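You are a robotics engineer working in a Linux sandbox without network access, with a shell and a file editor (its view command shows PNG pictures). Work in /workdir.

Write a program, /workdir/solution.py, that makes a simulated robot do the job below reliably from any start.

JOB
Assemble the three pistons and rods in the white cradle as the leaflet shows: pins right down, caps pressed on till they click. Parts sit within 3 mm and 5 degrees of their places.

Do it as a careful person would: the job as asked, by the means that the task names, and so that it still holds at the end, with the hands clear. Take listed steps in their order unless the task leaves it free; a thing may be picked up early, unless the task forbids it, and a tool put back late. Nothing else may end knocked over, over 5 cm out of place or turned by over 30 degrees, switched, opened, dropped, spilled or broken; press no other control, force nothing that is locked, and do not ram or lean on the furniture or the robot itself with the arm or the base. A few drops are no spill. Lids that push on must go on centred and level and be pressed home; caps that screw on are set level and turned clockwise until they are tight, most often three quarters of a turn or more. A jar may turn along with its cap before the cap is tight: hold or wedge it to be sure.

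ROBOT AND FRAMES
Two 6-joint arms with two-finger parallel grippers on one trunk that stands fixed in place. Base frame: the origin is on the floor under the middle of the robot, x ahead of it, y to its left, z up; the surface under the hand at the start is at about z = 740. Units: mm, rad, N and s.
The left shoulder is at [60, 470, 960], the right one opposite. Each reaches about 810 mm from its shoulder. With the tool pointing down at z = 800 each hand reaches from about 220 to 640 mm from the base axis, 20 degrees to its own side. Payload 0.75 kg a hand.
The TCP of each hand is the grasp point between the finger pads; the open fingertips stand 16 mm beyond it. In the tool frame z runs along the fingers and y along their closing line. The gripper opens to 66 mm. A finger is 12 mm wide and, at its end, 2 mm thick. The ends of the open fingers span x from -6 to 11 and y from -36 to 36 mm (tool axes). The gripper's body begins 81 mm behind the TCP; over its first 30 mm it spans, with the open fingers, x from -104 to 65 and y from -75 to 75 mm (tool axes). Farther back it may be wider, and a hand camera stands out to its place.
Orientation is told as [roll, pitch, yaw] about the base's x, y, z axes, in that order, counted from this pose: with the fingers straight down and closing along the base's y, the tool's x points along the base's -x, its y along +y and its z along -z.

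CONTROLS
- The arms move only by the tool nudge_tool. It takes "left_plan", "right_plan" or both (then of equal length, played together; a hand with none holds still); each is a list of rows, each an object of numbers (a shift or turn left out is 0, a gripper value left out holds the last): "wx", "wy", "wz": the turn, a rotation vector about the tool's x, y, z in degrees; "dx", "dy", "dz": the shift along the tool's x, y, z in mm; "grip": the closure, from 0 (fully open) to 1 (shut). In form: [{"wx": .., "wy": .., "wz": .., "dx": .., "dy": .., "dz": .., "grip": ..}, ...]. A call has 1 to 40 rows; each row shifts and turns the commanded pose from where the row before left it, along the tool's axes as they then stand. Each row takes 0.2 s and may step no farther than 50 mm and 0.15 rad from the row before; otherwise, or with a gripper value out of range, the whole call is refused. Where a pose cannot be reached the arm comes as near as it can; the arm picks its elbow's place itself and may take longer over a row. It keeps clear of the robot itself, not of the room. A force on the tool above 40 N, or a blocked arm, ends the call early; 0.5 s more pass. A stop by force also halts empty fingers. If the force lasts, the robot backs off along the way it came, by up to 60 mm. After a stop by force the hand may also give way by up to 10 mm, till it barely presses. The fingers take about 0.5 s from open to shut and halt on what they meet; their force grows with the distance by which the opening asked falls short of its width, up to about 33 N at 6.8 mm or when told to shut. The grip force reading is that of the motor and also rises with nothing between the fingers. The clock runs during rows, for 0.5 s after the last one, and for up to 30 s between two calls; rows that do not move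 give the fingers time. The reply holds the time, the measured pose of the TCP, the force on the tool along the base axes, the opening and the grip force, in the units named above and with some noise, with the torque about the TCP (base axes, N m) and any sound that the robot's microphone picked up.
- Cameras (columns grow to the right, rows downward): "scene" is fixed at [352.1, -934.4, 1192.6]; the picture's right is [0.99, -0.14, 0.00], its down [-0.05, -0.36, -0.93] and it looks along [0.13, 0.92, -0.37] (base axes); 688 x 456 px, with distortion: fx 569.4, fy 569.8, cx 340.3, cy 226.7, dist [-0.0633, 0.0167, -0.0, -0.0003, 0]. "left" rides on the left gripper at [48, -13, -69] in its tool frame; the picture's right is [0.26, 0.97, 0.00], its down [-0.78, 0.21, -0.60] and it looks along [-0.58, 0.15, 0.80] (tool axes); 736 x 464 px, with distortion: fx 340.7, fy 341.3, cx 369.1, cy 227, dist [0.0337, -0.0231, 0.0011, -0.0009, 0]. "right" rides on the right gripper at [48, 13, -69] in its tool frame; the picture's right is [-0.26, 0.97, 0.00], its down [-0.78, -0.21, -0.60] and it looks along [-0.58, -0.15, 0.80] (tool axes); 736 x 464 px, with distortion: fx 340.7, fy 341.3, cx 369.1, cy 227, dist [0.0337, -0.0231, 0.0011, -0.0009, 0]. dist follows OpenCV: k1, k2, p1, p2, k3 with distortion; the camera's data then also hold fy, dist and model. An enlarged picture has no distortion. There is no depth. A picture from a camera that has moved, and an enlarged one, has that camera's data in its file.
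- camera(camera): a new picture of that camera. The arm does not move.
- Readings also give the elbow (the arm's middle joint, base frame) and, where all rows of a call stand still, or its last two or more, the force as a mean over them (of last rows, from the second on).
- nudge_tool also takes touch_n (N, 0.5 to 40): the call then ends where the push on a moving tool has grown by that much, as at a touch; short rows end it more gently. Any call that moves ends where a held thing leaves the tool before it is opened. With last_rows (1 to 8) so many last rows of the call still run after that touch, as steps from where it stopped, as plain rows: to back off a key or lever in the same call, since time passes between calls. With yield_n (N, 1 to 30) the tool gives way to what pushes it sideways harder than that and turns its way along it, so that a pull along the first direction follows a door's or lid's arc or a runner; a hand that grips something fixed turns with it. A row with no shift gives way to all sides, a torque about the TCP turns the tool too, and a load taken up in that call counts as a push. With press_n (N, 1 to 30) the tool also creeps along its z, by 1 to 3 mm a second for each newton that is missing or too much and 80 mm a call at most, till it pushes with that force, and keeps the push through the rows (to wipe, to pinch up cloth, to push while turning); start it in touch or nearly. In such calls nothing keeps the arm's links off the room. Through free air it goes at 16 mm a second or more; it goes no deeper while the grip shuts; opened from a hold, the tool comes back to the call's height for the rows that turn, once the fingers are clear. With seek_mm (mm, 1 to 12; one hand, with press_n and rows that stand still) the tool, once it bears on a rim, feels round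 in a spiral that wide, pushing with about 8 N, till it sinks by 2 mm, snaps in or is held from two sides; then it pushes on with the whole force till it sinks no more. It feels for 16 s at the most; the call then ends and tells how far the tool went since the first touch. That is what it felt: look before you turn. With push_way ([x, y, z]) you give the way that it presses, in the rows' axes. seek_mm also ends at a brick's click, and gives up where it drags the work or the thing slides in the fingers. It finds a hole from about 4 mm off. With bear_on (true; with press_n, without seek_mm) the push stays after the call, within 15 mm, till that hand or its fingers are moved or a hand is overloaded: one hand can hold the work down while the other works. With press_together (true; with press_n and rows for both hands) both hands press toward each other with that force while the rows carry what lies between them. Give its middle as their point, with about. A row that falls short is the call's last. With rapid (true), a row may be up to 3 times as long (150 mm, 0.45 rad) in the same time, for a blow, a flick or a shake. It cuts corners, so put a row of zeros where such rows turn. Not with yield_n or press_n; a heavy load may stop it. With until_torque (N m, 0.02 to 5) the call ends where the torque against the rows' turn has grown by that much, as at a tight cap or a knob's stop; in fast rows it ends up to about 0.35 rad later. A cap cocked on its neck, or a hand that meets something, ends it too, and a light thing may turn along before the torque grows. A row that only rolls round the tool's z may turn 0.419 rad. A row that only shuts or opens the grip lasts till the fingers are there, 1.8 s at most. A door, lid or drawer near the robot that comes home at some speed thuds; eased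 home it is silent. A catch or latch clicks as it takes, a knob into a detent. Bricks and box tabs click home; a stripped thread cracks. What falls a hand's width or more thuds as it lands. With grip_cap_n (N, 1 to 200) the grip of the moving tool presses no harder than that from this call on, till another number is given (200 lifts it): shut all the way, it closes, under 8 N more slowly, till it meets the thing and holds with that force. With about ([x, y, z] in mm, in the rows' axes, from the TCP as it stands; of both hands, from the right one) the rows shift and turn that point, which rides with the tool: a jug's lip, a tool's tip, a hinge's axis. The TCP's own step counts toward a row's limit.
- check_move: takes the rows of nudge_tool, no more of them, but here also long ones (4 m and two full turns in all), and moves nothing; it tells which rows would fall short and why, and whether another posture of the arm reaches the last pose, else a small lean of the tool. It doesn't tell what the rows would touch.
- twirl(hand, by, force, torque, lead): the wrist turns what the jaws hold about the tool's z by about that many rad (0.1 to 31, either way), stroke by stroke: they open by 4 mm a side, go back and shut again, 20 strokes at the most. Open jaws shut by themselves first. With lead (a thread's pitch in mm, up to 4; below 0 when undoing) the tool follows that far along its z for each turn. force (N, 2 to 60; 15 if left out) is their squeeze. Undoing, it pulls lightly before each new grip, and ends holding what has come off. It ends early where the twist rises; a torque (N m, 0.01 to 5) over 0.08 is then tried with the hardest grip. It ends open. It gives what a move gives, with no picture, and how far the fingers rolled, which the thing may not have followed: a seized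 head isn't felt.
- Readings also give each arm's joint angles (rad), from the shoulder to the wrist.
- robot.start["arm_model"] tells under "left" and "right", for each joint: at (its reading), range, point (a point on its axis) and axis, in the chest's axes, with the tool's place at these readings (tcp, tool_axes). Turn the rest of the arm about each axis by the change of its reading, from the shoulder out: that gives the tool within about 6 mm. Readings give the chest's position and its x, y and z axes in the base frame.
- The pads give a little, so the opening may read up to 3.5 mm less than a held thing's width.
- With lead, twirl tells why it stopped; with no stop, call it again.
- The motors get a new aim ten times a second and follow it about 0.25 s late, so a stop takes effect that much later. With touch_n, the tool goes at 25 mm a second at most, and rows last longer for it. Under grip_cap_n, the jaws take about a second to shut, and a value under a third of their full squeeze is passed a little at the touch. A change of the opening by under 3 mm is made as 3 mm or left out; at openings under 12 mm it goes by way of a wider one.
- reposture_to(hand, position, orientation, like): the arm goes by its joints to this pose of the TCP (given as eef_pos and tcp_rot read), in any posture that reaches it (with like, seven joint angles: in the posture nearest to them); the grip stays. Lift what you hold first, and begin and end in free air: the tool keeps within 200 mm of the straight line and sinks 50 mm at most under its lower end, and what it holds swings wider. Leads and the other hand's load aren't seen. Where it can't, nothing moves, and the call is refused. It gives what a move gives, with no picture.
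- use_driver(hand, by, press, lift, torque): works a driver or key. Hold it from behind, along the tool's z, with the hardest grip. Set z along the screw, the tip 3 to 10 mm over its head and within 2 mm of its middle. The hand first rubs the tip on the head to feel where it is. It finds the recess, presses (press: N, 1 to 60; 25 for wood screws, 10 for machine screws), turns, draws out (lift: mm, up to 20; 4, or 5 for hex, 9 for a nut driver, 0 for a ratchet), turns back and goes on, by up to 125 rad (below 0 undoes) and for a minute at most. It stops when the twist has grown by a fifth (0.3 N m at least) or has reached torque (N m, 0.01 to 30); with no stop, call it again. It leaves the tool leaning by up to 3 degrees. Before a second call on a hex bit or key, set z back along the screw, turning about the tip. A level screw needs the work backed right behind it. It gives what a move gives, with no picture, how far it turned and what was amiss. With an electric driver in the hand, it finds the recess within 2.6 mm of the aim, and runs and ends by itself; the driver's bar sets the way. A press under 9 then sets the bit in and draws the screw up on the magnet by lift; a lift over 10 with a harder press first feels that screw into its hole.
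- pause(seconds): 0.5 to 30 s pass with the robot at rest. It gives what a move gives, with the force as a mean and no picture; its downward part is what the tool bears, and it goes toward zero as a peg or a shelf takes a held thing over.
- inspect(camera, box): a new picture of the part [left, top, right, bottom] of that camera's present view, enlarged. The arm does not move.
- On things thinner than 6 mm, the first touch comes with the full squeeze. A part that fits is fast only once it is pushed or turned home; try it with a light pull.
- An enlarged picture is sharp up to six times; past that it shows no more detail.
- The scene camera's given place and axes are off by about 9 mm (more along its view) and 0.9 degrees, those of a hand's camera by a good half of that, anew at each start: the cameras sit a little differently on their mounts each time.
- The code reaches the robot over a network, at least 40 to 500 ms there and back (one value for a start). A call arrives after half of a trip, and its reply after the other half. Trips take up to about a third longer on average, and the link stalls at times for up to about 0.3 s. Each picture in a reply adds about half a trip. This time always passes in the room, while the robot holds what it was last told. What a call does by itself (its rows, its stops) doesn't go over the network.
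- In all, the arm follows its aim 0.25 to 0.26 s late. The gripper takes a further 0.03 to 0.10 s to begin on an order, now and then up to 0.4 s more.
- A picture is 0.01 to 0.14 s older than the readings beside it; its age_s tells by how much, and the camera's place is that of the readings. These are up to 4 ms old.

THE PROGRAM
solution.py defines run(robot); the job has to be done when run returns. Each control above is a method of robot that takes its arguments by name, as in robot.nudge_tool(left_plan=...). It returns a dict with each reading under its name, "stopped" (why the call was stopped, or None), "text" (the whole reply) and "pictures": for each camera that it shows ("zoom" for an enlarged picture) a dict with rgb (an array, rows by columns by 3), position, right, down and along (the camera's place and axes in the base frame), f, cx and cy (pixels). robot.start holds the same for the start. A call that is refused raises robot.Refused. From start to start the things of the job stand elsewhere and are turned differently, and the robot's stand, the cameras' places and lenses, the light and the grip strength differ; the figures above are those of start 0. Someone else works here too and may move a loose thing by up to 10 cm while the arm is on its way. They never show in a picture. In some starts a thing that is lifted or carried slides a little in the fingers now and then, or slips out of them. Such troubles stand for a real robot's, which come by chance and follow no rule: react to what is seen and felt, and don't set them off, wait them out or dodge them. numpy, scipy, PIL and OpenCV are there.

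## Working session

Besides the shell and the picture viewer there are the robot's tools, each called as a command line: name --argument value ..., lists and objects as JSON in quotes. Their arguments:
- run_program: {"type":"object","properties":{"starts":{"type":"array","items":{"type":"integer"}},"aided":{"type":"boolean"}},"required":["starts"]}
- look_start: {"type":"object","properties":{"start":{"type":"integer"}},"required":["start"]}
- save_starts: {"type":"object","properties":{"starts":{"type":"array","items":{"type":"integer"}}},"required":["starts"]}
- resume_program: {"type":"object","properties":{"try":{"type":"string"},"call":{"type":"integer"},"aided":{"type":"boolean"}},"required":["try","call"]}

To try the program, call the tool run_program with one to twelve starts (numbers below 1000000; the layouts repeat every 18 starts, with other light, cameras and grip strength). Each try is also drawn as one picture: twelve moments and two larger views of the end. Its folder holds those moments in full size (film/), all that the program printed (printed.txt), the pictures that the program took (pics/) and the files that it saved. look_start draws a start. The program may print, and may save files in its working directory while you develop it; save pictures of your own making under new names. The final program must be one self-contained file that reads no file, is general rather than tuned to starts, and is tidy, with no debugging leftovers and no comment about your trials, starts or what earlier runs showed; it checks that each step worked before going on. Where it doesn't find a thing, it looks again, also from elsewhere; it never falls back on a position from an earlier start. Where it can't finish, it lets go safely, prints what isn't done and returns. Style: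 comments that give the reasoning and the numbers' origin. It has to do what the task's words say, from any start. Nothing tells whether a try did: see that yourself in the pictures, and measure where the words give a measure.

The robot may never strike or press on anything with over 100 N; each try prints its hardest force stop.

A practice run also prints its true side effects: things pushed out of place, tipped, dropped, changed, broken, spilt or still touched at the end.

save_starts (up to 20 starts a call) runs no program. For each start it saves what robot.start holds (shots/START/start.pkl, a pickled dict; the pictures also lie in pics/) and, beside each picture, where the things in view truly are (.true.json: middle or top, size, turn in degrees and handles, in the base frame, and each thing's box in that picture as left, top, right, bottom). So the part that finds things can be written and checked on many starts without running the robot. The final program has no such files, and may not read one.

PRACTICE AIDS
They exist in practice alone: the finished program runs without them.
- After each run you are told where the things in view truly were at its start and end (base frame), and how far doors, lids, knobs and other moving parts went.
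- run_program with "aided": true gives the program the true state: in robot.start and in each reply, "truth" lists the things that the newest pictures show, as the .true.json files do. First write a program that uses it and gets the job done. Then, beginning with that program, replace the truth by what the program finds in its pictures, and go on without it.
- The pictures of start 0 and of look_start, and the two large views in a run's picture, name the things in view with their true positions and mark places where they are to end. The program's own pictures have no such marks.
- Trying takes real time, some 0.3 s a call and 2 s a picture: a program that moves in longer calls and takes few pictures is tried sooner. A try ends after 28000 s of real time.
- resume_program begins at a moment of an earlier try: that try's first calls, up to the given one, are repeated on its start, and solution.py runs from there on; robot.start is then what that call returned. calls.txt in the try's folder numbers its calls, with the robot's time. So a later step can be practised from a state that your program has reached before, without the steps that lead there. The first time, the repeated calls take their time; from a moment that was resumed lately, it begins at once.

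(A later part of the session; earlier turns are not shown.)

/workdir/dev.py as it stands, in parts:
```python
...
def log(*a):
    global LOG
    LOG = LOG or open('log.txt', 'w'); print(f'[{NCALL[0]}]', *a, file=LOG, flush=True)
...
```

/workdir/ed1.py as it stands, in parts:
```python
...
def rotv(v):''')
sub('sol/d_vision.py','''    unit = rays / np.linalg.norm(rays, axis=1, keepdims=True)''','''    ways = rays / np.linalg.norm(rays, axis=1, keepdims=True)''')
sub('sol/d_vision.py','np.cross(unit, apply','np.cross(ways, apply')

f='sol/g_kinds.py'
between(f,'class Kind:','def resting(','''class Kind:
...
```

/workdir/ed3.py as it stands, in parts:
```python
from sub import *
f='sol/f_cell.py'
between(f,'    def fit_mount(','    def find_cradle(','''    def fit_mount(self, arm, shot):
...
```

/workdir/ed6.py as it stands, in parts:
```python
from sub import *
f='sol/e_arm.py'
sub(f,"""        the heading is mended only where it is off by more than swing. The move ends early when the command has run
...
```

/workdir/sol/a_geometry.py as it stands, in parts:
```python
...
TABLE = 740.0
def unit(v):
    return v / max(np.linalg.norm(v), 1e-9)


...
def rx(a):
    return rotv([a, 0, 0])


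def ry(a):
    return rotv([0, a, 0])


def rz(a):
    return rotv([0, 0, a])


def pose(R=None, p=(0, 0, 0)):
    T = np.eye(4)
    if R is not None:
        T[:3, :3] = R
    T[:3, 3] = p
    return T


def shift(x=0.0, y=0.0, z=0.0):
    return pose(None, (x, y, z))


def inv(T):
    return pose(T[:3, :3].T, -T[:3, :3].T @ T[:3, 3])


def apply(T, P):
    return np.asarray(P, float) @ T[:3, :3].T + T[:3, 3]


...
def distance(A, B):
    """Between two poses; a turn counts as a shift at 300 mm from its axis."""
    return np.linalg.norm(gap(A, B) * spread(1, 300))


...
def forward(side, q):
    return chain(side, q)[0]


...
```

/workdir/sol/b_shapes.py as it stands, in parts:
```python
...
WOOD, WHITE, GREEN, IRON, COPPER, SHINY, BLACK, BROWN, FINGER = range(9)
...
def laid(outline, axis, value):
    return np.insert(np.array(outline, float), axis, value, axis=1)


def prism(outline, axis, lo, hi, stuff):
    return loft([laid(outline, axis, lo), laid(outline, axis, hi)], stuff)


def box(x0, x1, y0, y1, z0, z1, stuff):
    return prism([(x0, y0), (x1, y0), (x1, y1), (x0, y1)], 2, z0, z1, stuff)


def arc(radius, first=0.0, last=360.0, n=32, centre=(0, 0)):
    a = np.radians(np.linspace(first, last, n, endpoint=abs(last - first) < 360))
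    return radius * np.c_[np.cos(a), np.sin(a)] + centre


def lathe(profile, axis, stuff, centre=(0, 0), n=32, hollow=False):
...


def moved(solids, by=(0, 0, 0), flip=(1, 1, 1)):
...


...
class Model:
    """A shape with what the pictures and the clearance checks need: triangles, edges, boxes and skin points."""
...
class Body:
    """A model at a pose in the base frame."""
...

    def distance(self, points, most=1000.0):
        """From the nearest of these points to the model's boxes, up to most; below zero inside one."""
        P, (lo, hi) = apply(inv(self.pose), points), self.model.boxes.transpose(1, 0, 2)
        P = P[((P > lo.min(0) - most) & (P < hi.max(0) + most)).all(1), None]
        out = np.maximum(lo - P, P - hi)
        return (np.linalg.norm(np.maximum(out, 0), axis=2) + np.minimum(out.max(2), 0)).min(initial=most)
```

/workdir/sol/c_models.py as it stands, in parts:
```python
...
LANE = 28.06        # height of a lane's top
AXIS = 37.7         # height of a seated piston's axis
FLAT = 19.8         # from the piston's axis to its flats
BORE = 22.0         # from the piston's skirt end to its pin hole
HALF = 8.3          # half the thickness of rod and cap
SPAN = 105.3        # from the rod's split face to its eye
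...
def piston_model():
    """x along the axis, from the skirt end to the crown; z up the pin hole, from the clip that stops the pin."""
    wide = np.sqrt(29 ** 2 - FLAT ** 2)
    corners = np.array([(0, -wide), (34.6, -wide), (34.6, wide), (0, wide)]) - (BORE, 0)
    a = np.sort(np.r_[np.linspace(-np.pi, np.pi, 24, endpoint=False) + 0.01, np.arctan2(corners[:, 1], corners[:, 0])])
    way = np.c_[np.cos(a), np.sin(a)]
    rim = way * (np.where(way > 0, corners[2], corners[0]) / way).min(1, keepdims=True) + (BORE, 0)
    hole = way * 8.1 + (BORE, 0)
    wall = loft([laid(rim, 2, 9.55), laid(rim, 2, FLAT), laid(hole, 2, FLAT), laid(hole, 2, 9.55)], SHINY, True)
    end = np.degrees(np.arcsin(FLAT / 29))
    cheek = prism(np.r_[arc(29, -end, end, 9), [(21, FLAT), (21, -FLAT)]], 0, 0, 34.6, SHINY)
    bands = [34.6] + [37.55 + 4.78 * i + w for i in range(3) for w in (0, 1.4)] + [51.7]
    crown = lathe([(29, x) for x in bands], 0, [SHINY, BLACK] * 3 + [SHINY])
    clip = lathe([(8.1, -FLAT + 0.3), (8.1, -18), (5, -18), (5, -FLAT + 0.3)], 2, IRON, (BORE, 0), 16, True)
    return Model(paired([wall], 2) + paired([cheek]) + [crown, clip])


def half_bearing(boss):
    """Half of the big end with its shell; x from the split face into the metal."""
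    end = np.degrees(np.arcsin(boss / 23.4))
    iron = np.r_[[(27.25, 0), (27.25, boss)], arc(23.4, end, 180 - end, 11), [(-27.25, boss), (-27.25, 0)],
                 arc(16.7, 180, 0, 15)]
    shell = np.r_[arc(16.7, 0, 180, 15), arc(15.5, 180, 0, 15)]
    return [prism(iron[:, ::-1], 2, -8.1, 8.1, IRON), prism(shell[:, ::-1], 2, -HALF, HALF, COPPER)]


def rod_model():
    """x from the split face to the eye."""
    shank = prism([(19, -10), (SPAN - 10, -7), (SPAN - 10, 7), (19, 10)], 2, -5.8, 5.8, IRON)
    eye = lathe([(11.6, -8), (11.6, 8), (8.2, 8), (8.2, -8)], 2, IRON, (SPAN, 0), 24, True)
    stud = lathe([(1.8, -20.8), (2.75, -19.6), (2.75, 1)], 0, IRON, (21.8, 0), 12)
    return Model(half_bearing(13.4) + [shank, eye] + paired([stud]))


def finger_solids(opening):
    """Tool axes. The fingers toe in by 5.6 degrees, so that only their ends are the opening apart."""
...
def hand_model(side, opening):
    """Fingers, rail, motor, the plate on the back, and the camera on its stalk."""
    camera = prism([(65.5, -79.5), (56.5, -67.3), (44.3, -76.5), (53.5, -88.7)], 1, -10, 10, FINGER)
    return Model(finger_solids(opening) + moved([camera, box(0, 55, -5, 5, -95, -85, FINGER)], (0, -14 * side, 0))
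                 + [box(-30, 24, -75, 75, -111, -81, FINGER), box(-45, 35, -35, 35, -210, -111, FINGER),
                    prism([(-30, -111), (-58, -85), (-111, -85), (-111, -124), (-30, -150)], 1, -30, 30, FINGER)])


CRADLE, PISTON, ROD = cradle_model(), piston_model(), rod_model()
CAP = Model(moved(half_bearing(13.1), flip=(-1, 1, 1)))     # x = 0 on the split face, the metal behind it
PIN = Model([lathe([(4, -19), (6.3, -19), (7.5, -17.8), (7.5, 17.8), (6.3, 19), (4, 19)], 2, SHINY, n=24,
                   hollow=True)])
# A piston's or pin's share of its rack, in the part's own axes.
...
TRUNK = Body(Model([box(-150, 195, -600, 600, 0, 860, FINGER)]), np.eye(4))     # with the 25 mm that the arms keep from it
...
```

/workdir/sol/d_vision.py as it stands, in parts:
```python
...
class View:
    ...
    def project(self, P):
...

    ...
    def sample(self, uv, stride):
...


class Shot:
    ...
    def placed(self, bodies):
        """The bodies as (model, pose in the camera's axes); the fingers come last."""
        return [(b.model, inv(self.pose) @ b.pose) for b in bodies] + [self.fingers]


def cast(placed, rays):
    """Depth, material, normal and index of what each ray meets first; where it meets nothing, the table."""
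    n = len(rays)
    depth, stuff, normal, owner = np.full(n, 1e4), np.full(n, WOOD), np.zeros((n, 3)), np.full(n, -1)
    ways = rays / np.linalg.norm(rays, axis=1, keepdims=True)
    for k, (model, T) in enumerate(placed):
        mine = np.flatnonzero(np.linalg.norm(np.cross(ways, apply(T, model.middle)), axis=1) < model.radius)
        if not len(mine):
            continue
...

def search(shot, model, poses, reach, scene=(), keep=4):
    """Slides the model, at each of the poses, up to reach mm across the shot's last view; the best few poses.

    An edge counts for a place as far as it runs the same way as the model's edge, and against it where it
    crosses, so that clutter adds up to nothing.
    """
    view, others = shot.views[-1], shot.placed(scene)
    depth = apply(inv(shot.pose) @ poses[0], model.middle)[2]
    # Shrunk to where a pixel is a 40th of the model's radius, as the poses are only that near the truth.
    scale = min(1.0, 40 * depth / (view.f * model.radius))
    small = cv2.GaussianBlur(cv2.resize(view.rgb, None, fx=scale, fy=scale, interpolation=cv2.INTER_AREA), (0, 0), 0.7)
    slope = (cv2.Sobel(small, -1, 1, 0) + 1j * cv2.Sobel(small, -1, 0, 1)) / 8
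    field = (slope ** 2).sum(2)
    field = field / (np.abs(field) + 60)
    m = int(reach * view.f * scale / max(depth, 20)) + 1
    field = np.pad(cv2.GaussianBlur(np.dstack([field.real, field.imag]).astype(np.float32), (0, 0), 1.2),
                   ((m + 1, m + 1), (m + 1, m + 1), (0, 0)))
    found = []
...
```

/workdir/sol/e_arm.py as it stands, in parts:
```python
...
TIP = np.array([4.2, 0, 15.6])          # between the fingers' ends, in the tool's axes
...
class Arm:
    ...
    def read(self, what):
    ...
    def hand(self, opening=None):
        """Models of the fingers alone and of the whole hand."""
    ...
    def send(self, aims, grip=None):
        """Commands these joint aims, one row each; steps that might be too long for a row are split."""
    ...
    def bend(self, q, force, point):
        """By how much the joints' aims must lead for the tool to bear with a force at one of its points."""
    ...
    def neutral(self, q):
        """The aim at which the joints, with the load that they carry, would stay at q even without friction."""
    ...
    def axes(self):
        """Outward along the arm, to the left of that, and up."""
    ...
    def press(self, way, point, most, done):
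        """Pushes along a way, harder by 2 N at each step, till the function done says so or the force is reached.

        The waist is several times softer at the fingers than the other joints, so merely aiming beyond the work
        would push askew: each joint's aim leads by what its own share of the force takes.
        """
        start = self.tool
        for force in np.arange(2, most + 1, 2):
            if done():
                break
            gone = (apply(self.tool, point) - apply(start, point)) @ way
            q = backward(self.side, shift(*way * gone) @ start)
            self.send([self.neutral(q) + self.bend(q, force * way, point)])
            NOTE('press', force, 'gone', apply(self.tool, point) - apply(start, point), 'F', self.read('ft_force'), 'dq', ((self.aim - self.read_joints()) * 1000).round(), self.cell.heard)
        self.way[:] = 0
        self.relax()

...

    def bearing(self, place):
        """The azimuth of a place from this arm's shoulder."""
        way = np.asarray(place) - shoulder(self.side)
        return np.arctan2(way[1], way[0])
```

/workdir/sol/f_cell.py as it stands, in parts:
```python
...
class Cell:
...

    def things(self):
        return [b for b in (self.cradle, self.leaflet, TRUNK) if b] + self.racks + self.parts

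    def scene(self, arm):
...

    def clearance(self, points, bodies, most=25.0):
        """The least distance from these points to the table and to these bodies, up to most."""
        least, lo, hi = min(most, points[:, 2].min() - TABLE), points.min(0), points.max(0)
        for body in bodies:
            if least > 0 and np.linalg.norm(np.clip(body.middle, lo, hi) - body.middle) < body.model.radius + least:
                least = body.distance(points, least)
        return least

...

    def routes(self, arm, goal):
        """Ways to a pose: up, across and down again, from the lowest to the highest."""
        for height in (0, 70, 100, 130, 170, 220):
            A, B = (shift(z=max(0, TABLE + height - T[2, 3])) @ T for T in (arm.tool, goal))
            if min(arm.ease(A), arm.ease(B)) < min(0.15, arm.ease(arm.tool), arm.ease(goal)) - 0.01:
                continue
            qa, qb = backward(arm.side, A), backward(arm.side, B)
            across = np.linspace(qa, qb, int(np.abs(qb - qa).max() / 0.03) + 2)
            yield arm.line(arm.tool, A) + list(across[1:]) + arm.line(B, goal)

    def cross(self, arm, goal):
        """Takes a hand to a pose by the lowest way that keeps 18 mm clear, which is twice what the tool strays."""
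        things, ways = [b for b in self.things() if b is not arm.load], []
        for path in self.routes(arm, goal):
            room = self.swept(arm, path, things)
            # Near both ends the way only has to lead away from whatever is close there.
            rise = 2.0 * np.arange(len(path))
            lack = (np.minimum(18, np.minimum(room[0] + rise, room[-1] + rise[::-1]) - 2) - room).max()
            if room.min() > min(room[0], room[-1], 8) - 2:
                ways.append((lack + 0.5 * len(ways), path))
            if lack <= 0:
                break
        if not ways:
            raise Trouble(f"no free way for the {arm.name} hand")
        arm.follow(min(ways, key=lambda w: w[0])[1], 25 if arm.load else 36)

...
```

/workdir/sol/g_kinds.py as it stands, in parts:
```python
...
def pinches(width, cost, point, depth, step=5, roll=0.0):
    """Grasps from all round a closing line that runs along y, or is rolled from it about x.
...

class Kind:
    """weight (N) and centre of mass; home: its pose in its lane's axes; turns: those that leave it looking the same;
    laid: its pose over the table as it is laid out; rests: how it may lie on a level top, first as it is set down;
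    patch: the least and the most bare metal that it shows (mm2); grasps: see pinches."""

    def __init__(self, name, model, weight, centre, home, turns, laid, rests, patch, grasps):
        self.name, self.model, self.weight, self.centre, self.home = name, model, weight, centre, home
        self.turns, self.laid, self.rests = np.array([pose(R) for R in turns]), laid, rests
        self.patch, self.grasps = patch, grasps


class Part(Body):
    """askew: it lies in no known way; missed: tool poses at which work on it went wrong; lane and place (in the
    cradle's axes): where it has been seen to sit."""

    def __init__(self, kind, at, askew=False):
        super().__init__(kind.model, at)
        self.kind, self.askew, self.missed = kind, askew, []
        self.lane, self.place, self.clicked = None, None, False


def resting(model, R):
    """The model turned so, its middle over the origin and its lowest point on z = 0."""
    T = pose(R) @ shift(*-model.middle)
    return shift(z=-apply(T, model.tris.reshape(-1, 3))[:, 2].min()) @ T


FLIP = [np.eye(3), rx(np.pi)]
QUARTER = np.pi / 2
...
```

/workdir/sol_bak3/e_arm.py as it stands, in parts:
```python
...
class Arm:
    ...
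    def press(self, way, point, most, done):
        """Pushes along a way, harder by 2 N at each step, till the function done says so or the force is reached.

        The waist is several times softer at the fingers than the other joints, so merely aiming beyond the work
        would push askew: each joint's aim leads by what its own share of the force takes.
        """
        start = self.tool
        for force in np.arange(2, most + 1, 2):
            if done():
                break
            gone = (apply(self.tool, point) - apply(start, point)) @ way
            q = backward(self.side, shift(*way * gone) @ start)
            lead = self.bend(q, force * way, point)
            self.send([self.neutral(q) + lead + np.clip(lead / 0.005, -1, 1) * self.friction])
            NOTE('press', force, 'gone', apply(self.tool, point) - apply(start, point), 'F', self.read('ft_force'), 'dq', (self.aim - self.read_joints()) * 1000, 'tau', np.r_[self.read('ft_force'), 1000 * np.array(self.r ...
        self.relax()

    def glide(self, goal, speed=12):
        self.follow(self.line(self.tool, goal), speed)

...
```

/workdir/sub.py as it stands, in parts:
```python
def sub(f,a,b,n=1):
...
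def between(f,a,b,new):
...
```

```bash
cd /workdir && cp -r sol sol_bak4 && grep -c "cap0" runs/039_*/log.txt | tr '\n' ' '; sed -n 39,103p sol/a_geometry.py; cat > ed8.py <<'E'
from sub import *
# ---- shapes / models
between('sol/b_shapes.py','    def distance(self, points','','''    def distance(self, points, most=1000.0):
        """From each of these points to the model's boxes, up to most; below zero inside one."""
        P, (lo, hi) = apply(inv(self.pose), points), self.model.boxes.transpose(1, 0, 2)
        near = ((P > lo.min(0) - most) & (P < hi.max(0) + most)).all(-1)
        out = np.maximum(lo - P[near][:, None], P[near][:, None] - hi)
        least = np.full(near.shape, float(most))
        least[near] = (np.linalg.norm(np.maximum(out, 0), axis=2) + np.minimum(out.max(2), 0)).min(1, initial=most)
        return least


''')
f='sol/c_models.py'
sub(f,"(8.1, -18), (5, -18), (5, -FLAT + 0.3)]","(8.1, -18), (6, -18), (6, -FLAT + 0.3)]")
sub(f,"boss / 23.4","boss / 23.5"); sub(f,"arc(23.4,","arc(23.5,")
sub(f,"prism([(19, -10), (SPAN - 10, -7), (SPAN - 10, 7), (19, 10)], 2, -5.8, 5.8, IRON)","prism([(19, -10.1), (SPAN - 10, -7.2), (SPAN - 10, 7.2), (19, 10.1)], 2, -5.4, 5.4, IRON)")
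sub(f,"lathe([(1.8, -20.8), (2.75, -19.6), (2.75, 1)], 0, IRON, (21.8, 0), 12)","lathe([(1.8, -21.1), (2.8, -19.9), (2.8, 1)], 0, IRON, (21.65, 0), 12)")
sub(f,"""(6.3, 19), (4, 19)], 2, SHINY, n=24,
                   hollow=True)])""","""(6.3, 19), (4, 19)], 2,
                   [SHINY] * 5 + [BLACK], n=24, hollow=True)])""")
between(f,"    return Model(finger_solids(opening) + moved([camera","CRADLE, PISTON, ROD =",'''    hand = Model(finger_solids(opening) + moved([camera, box(0, 55, -5, 5, -95, -85, FINGER)], (0, -14 * side, 0))
                 + [box(-30, 24, -75, 75, -111, -81, FINGER), box(-45, 35, -35, 35, -210, -111, FINGER),
                    prism([(-30, -111), (-58, -85), (-111, -85), (-111, -124), (-30, -150)], 1, -30, 30, FINGER)])
    # Away from the fingers' ends, a skin point every 12 mm is enough, as nothing on the table is thinner.
    cells = np.where(hand.skin[:, 2:] > -20, hand.skin, 12 * np.round(hand.skin / 12))
    hand.skin = hand.skin[np.unique(cells, axis=0, return_index=True)[1]]
    return hand


''')
# ---- vision
f='sol/d_vision.py'
sub(f,"def search(shot, model, poses, reach, scene=(), keep=4):","def search(shot, model, poses, reach, scene=(), keep=4, pixel=None):")
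sub(f,"""    crosses, so that clutter adds up to nothing.
""","""    crosses, so that clutter adds up to nothing. The picture is shrunk to pixels of so many mm, or of a 40th of the
    model's radius: the rougher the poses, the larger these have to be.
""")
sub(f,"""    # Shrunk to where a pixel is a 40th of the model's radius, as the poses are only that near the truth.
    scale = min(1.0, 40 * depth / (view.f * model.radius))""","""    scale = np.clip(depth / (view.f * (pixel or model.radius / 40)), 0.02, 1)""")
sub(f,'''        return [(b.model, inv(self.pose) @ b.pose) for b in bodies] + [self.fingers]
''','''        return [(b.model, inv(self.pose) @ b.pose) for b in bodies] + [self.fingers]

    def ring(self, at, radius):
        """Points of a circle round a pose's z axis, in the camera's axes."""
        return apply(inv(self.pose) @ at, laid(arc(radius), 2, 0))

    def tone(self, at, radius):
        """The logarithm of the brightness along such a circle."""
        view = self.views[-1]
        return np.log(view.sample(view.project(self.ring(at, radius))[None], 1)[0].sum(1) + 20)
''')
# ---- cell
f='sol/f_cell.py'
between(f,"    def clearance(self","    def routes",'''    def clearance(self, poses, points, bodies, most=25.0):
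        """The least distance to the table and to some bodies, up to most, of points at a pose or at each of many."""
        P = points @ np.swapaxes(poses[..., :3, :3], -1, -2) + poses[..., None, :3, 3]
        least, lo, hi = np.minimum(most, P[..., 2] - TABLE), P.reshape(-1, 3).min(0), P.reshape(-1, 3).max(0)
        for body in bodies:
            skin = apply(body.pose, body.model.skin)
            first, last = skin.min(0) - most - 3, skin.max(0) + most + 3
            if (first < hi).all() and (last > lo).all():
                near = P[..., 2] < last[2]
                for axis in (0, 1):
                    near &= (P[..., axis] > first[axis]) & (P[..., axis] < last[axis])
                least[near] = np.minimum(least[near], body.distance(P[near], most))
        return least.min(-1)

    def swept(self, arm, path, bodies):
        """The clearance of hand and load at each joint vector of a path."""
        points = arm.hand()[1].skin
        if arm.load:
            points = np.r_[points, apply(arm.hold, arm.load.model.skin)]
        return self.clearance(np.array([forward(arm.side, q) for q in path]), points, bodies)

''')
sub(f,'''    def things(self):
        return [b for b in (self.cradle, self.leaflet, TRUNK) if b] + self.racks + self.parts
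''','''    def nearer(self, place):
        return self.arms[int(place[1] < 0)]

    def things(self, but=None):
        return [b for b in (self.cradle, self.leaflet, TRUNK, *self.racks, *self.parts) if b and b is not but]
''')
sub(f,"[b for b in self.things() if b is not arm.load]","self.things(but=arm.load)",0)
# ---- arm
f='sol/e_arm.py'
sub(f,'''            self.send([self.neutral(q) + self.bend(q, force * way, point)])
''','''            lead = self.bend(q, force * way, point)
            if abs(lead[0]) > 0.1:
                # At 0.13 rad of lag the robot takes the arm for blocked, so a harder push has to run more along the arm.
                aside = self.bend(q, np.cross((0, 0, 1), way), point)
                lead -= aside * (lead[0] - 0.1 * np.sign(lead[0])) / aside[0]
            self.send([self.neutral(q) + lead])
''')
sub(f,'''    def bearing(self, place):''','''    def slant(self, at):
        """The angle between the camera's line of sight to a pose and that pose's z axis."""
        return np.arccos(abs(unit((inv(at) @ self.tool @ self.mount)[:3, 3])[2]))

    def bearing(self, place):''')
# ---- kinds
f='sol/g_kinds.py'
between(f,"class Part(Body)","def resting",'''class Part(Body):
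    """askew: it lies in no known way; unsure: it isn't known which of a piston's flats has the clip; missed: tool
    poses at which work on it went wrong; lane and place (in the cradle's axes): where it has been seen to sit."""

    def __init__(self, kind, at, askew=False):
        super().__init__(kind.model, at)
        self.kind, self.askew, self.unsure, self.missed = kind, askew, False, []
        self.lane, self.place, self.presses, self.clicked = None, None, 0, False


''')
between(f,"FLIP = [np","",'''def attitudes(radius, steepest=1.0, rolls=9):
    """Turns that take a part's x axis all ways, and roll it through a half turn, in steps of about 10 mm at its ends."""
    step = 10 / radius
    rises = [a for a in np.linspace(-QUARTER, QUARTER, 2 * round(QUARTER / step) + 1) if abs(np.sin(a)) <= steepest]
    return [rz(a) @ ry(rise) @ rx(roll) for rise in rises
            for a in np.linspace(0, 2 * np.pi, int(2 * np.pi * np.cos(rise) / step) + 1, endpoint=False)
            for roll in np.arange(rolls) * np.pi / rolls]


FLIP = [np.eye(3), rx(np.pi)]
QUARTER = np.pi / 2
# On a level top a piston tips back from its crown on to the edge of its skirt.
TIPPED = ry(-np.arctan2(29 - FLAT, 35))

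PISTONS = Kind("piston", PISTON, 2.3, (31, 0, 0), shift(0.6, 0, AXIS), [np.eye(3)], shift(-26, 0, AXIS + 1),
               (TIPPED, TIPPED @ FLIP[1], ry(QUARTER), ry(-QUARTER)), attitudes(32), (900, 6000),
               [(G @ pose(rz(spin)), width, cost) for spin in (0, np.pi)
                for x in (6, 16, 30, 43) for roll in (-0.26, -0.13, 0, 0.13, 0.26) for depth in (7, 4)
                for G, width, cost in pinches(58, abs(x - 34) / 200 + abs(roll) / 3 + (7 - depth) / 40, (x, 0, 0), depth, 4, roll)]
               # Only the crown is round all the way.
               + [grasp for roll in np.radians(np.arange(0, 360, 15)) if abs(np.sin(roll)) > 0.3
                  for grasp in pinches(58, 0.25, (42, 0, 0), 5, 10, roll)])
RODS = Kind("rod", ROD, 2.2, (42, 0, 0), shift(0.6 + BORE - SPAN, 0, LANE + HALF), FLIP, resting(ROD, np.eye(3)),
            [np.eye(3)], attitudes(65, 0.45, 6), (1100, 6000),
            # Leaning far back, the fingers would come down on the big end unless they grip farther from it.
            [(G, width, cost + 0.15 * abs(G[0, 2])) for x in (41, 48) for G, width, cost in pinches(19, (x - 41) / 70, (x, 0, 0), 2)
             if Body(Model(half_bearing(13.4)), inv(G)).distance(Model(finger_solids(19)).skin).min() > 2]
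            + list(pinches(55, 0.7, (7, 0, 0), 0, 10)))
PINS = Kind("pin", PIN, 0.35, (0, 0, 0), shift(0.6 + BORE, 0, AXIS + 0.3),
            [R @ rz(a) for R in FLIP for a in np.radians(np.arange(0, 360, 15))], shift(z=23),
            (np.eye(3), ry(QUARTER)), [R @ ry(QUARTER) for R in attitudes(40, rolls=1) if R[2, 0] > -0.01], (40, 900),
            [g for depth, cost in ((5, 0), (1.5, 0.2)) for g in pinches(15, cost, (0, 0, 13), depth) if g[0][2, 2] < -0.3]
            # One that has rolled up against something can only be taken by its ends.
            + [next(pinches(38, 0.3 + abs(roll), (0, 0, 0), 2, roll=QUARTER + roll)) for roll in (0, -0.25, 0.25)])
CAPS = Kind("cap", CAP, 0.45, (-10, 0, 0), RODS.home, FLIP, resting(CAP, np.eye(3)),
            (np.eye(3), ry(QUARTER)), attitudes(30), (350, 1900), list(pinches(55, 0, (-6, 0, 0), -2)))
KINDS = PISTONS, RODS, PINS, CAPS


''')
between(f,"class Kind:","class Part",'''class Kind:
    """weight (N) and centre of mass; home: its pose in its lane's axes; turns: those that leave it looking the same;
    laid: its pose over the table as it is laid out; rests: how it may lie on a level top, first as it is set down;
    tumbles: how it may lie after a fall; patch: the least and the most bare metal that it shows (mm2); grasps: see
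    pinches."""

    def __init__(self, name, model, weight, centre, home, turns, laid, rests, tumbles, patch, grasps):
        self.name, self.model, self.weight, self.centre, self.home = name, model, weight, centre, home
        self.turns, self.laid = np.array([pose(R) for R in turns]), laid
        self.rests, self.tumbles, self.patch, self.grasps = [resting(model, R) for R in rests], tumbles, patch, grasps


''')
E
python3 ed8.py; cat > t39.py <<'E'
import time; t=time.time()
exec(open('lab2.py').read()); print(time.time()-t)
print([(len(k.tumbles),len(k.grasps)) for k in KINDS], len(hand_model(1,39).skin))
for x in (41,48): print(x,[int(round(np.degrees(np.arctan2(G[0,2],-G[2,2])))) for G,w,c in RODS.grasps if w==19 and abs(apply(G,TIP-(0,0,2))[0]-x)<1 and G[0,2]>0])
E
python3 t39.py
```

```text
runs/039_start20/log.txt:4 runs/039_start22/log.txt:4 runs/039_start25/log.txt:4 runs/039_start28/log.txt:4 runs/039_start30/log.txt:0 runs/039_start31/log.txt:4 runs/039_start33/log.txt:3 runs/039_start36/log.txt:0 runs/039_start42/log.txt:4 runs/039_start44/log.txt:0 def pose(R=None, p=(0, 0, 0)):
    T = np.eye(4)
    if R is not None:
        T[:3, :3] = R
    T[:3, 3] = p
    return T


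def shift(x=0.0, y=0.0, z=0.0):
    return pose(None, (x, y, z))


def inv(T):
    return pose(T[:3, :3].T, -T[:3, :3].T @ T[:3, 3])


def apply(T, P):
    return np.asarray(P, float) @ T[:3, :3].T + T[:3, 3]


def twist(x):
    return pose(rotv(x[3:]), x[:3])


def gap(A, B):
    """The twist that takes pose A to pose B."""
    D = inv(A) @ B
    return np.r_[D[:3, 3], logr(D[:3, :3])]


def distance(A, B):
    """Between two poses; a turn counts as a shift at 300 mm from its axis."""
    return np.linalg.norm(gap(A, B) * spread(1, 300))


def adjoint(T):
    """Turns a twist in the axes of T into the same motion in the axes that T is given in."""
    R = T[:3, :3]
    return np.block([[R, np.cross(T[:3, 3], R.T).T], [np.zeros((3, 3)), R]])


def heading(T):
    return np.arctan2(T[1, 0], T[0, 0])


def lean(azimuth, tilt):
    """Tool axes with the fingers tilted from straight down towards an azimuth, the camera on the low side."""
    return rz(azimuth) @ ry(-tilt) @ DOWN


def spread(mm, rad):
    """Standard deviations of a twist; each of the two may be one number or three."""
    return np.r_[np.broadcast_to(mm, 3), np.broadcast_to(rad, 3)].astype(float)


def lying(T, across, up, tilt, yaw):
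    """The covariance, in its own axes, of a pose that is held in height and tilt by what it lies on."""
    R = np.kron(np.eye(2), T[:3, :3])
    return R.T @ np.diag(spread((across, across, up), (tilt, tilt, yaw)) ** 2) @ R


# ------------------------------------------------------------------------------------------------ kinematics
# Lengths and the bend of the upper arm follow from the joints' points in robot.start["arm_model"].
# Joint vectors leave out the third reading, which belongs to no joint.

5.0004613399505615
[(1215, 7848), (1206, 135), (112, 61), (1125, 72)] 496
41 [5, 10, 15, 20, 25, 30, 160, 165, 170, 175]
48 [5, 10, 15, 20, 25, 30, 35, 40, 145, 150, 155, 160, 165, 170, 175]
```

```bash
cd /workdir && for s in 20 22 25 28 31 42; do grep -h "\] cap0\|\] cap \[" runs/039_start$s/log.txt | sed 's/  */ /g' | tr '\n' ' ' | sed 's/\[[0-9]*\] cap0/\n&/g' | awk '{l=$0; gsub(/[\[\]]/," ",l); split(l,a," "); if (a[11]<-12 || p) print; p=(a[11]<-12)}'; done
```

```text
(no output)
```

```bash
cd /workdir && for s in 20 22 25 31; do echo $s; grep -h "\] cap0\|\] cap \[" runs/039_start$s/log.txt | sed 's/  */ /g' | paste - - ; done
```

```text
20
[640] cap0 [-30.24 -1.48 0.63 -0.74 -1.77 0.29]	[656] cap [-4.21 0.97 0.64 -1.24 -2.01 0.48]
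[746] cap0 [-31.19 -0.4 -0.12 -0.11 0.61 -0.27]	[755] cap [-6.2 0.55 -0.23 -0.12 0.38 0.16]
[844] cap0 [-27.7 0.32 0.78 -0.16 0.89 0.97]	[851] cap [-6.74 0.11 0.18 -0.11 0.64 -0.35]
22
[648] cap0 [-32.36 -0.44 2.15 -0.55 -0.86 -0.62]	[660] cap [-5.54 0.93 1.45 -0.48 -0.18 0.16]
[753] cap0 [-30.89 -0.49 -0.37 0.1 0.93 0.44]	[761] cap [-6.51 -0.55 -0.76 -0.29 0.73 -0.16]
[843] cap0 [-29.75 -0.47 0.24 -0.89 1.1 -0.03]	[852] cap [-5.37 -0.58 0.16 -1.22 1.19 -0.55]
25
[1239] cap0 [-29.16 -2.15 0.68 -1.07 -0.86 -0.87]	[1248] cap [-6.44 0.22 0.88 -1.31 -1.03 -0.27]
[1368] cap0 [-30.51 0.44 0.56 0.85 0.97 -0.51]	[1377] cap [-6.04 0.04 0.72 1.22 0.8 0.01]
[1448] cap0 [-32. 0.62 0.24 -0.21 1.24 0.62]	[1458] cap [-5.65 -0.08 0.37 0.06 1.13 0.05]
31
[674] cap0 [-31.13 -0.32 1.14 0.16 0.09 -0.32]	[684] cap [-6.67 -0.63 1.1 0.1 0.41 -0.05]
[829] cap0 [-28.04 0.06 -0.1 0.16 -0.03 1.12]	[838] cap [-5.98 -0.32 -0.07 -0.02 0.07 -0.46]
[959] cap0 [-32.44 -0.11 0.22 0.32 -0.21 0.28]	[968] cap [-7.06 0.34 0.11 0.38 -0.11 0.34]
```

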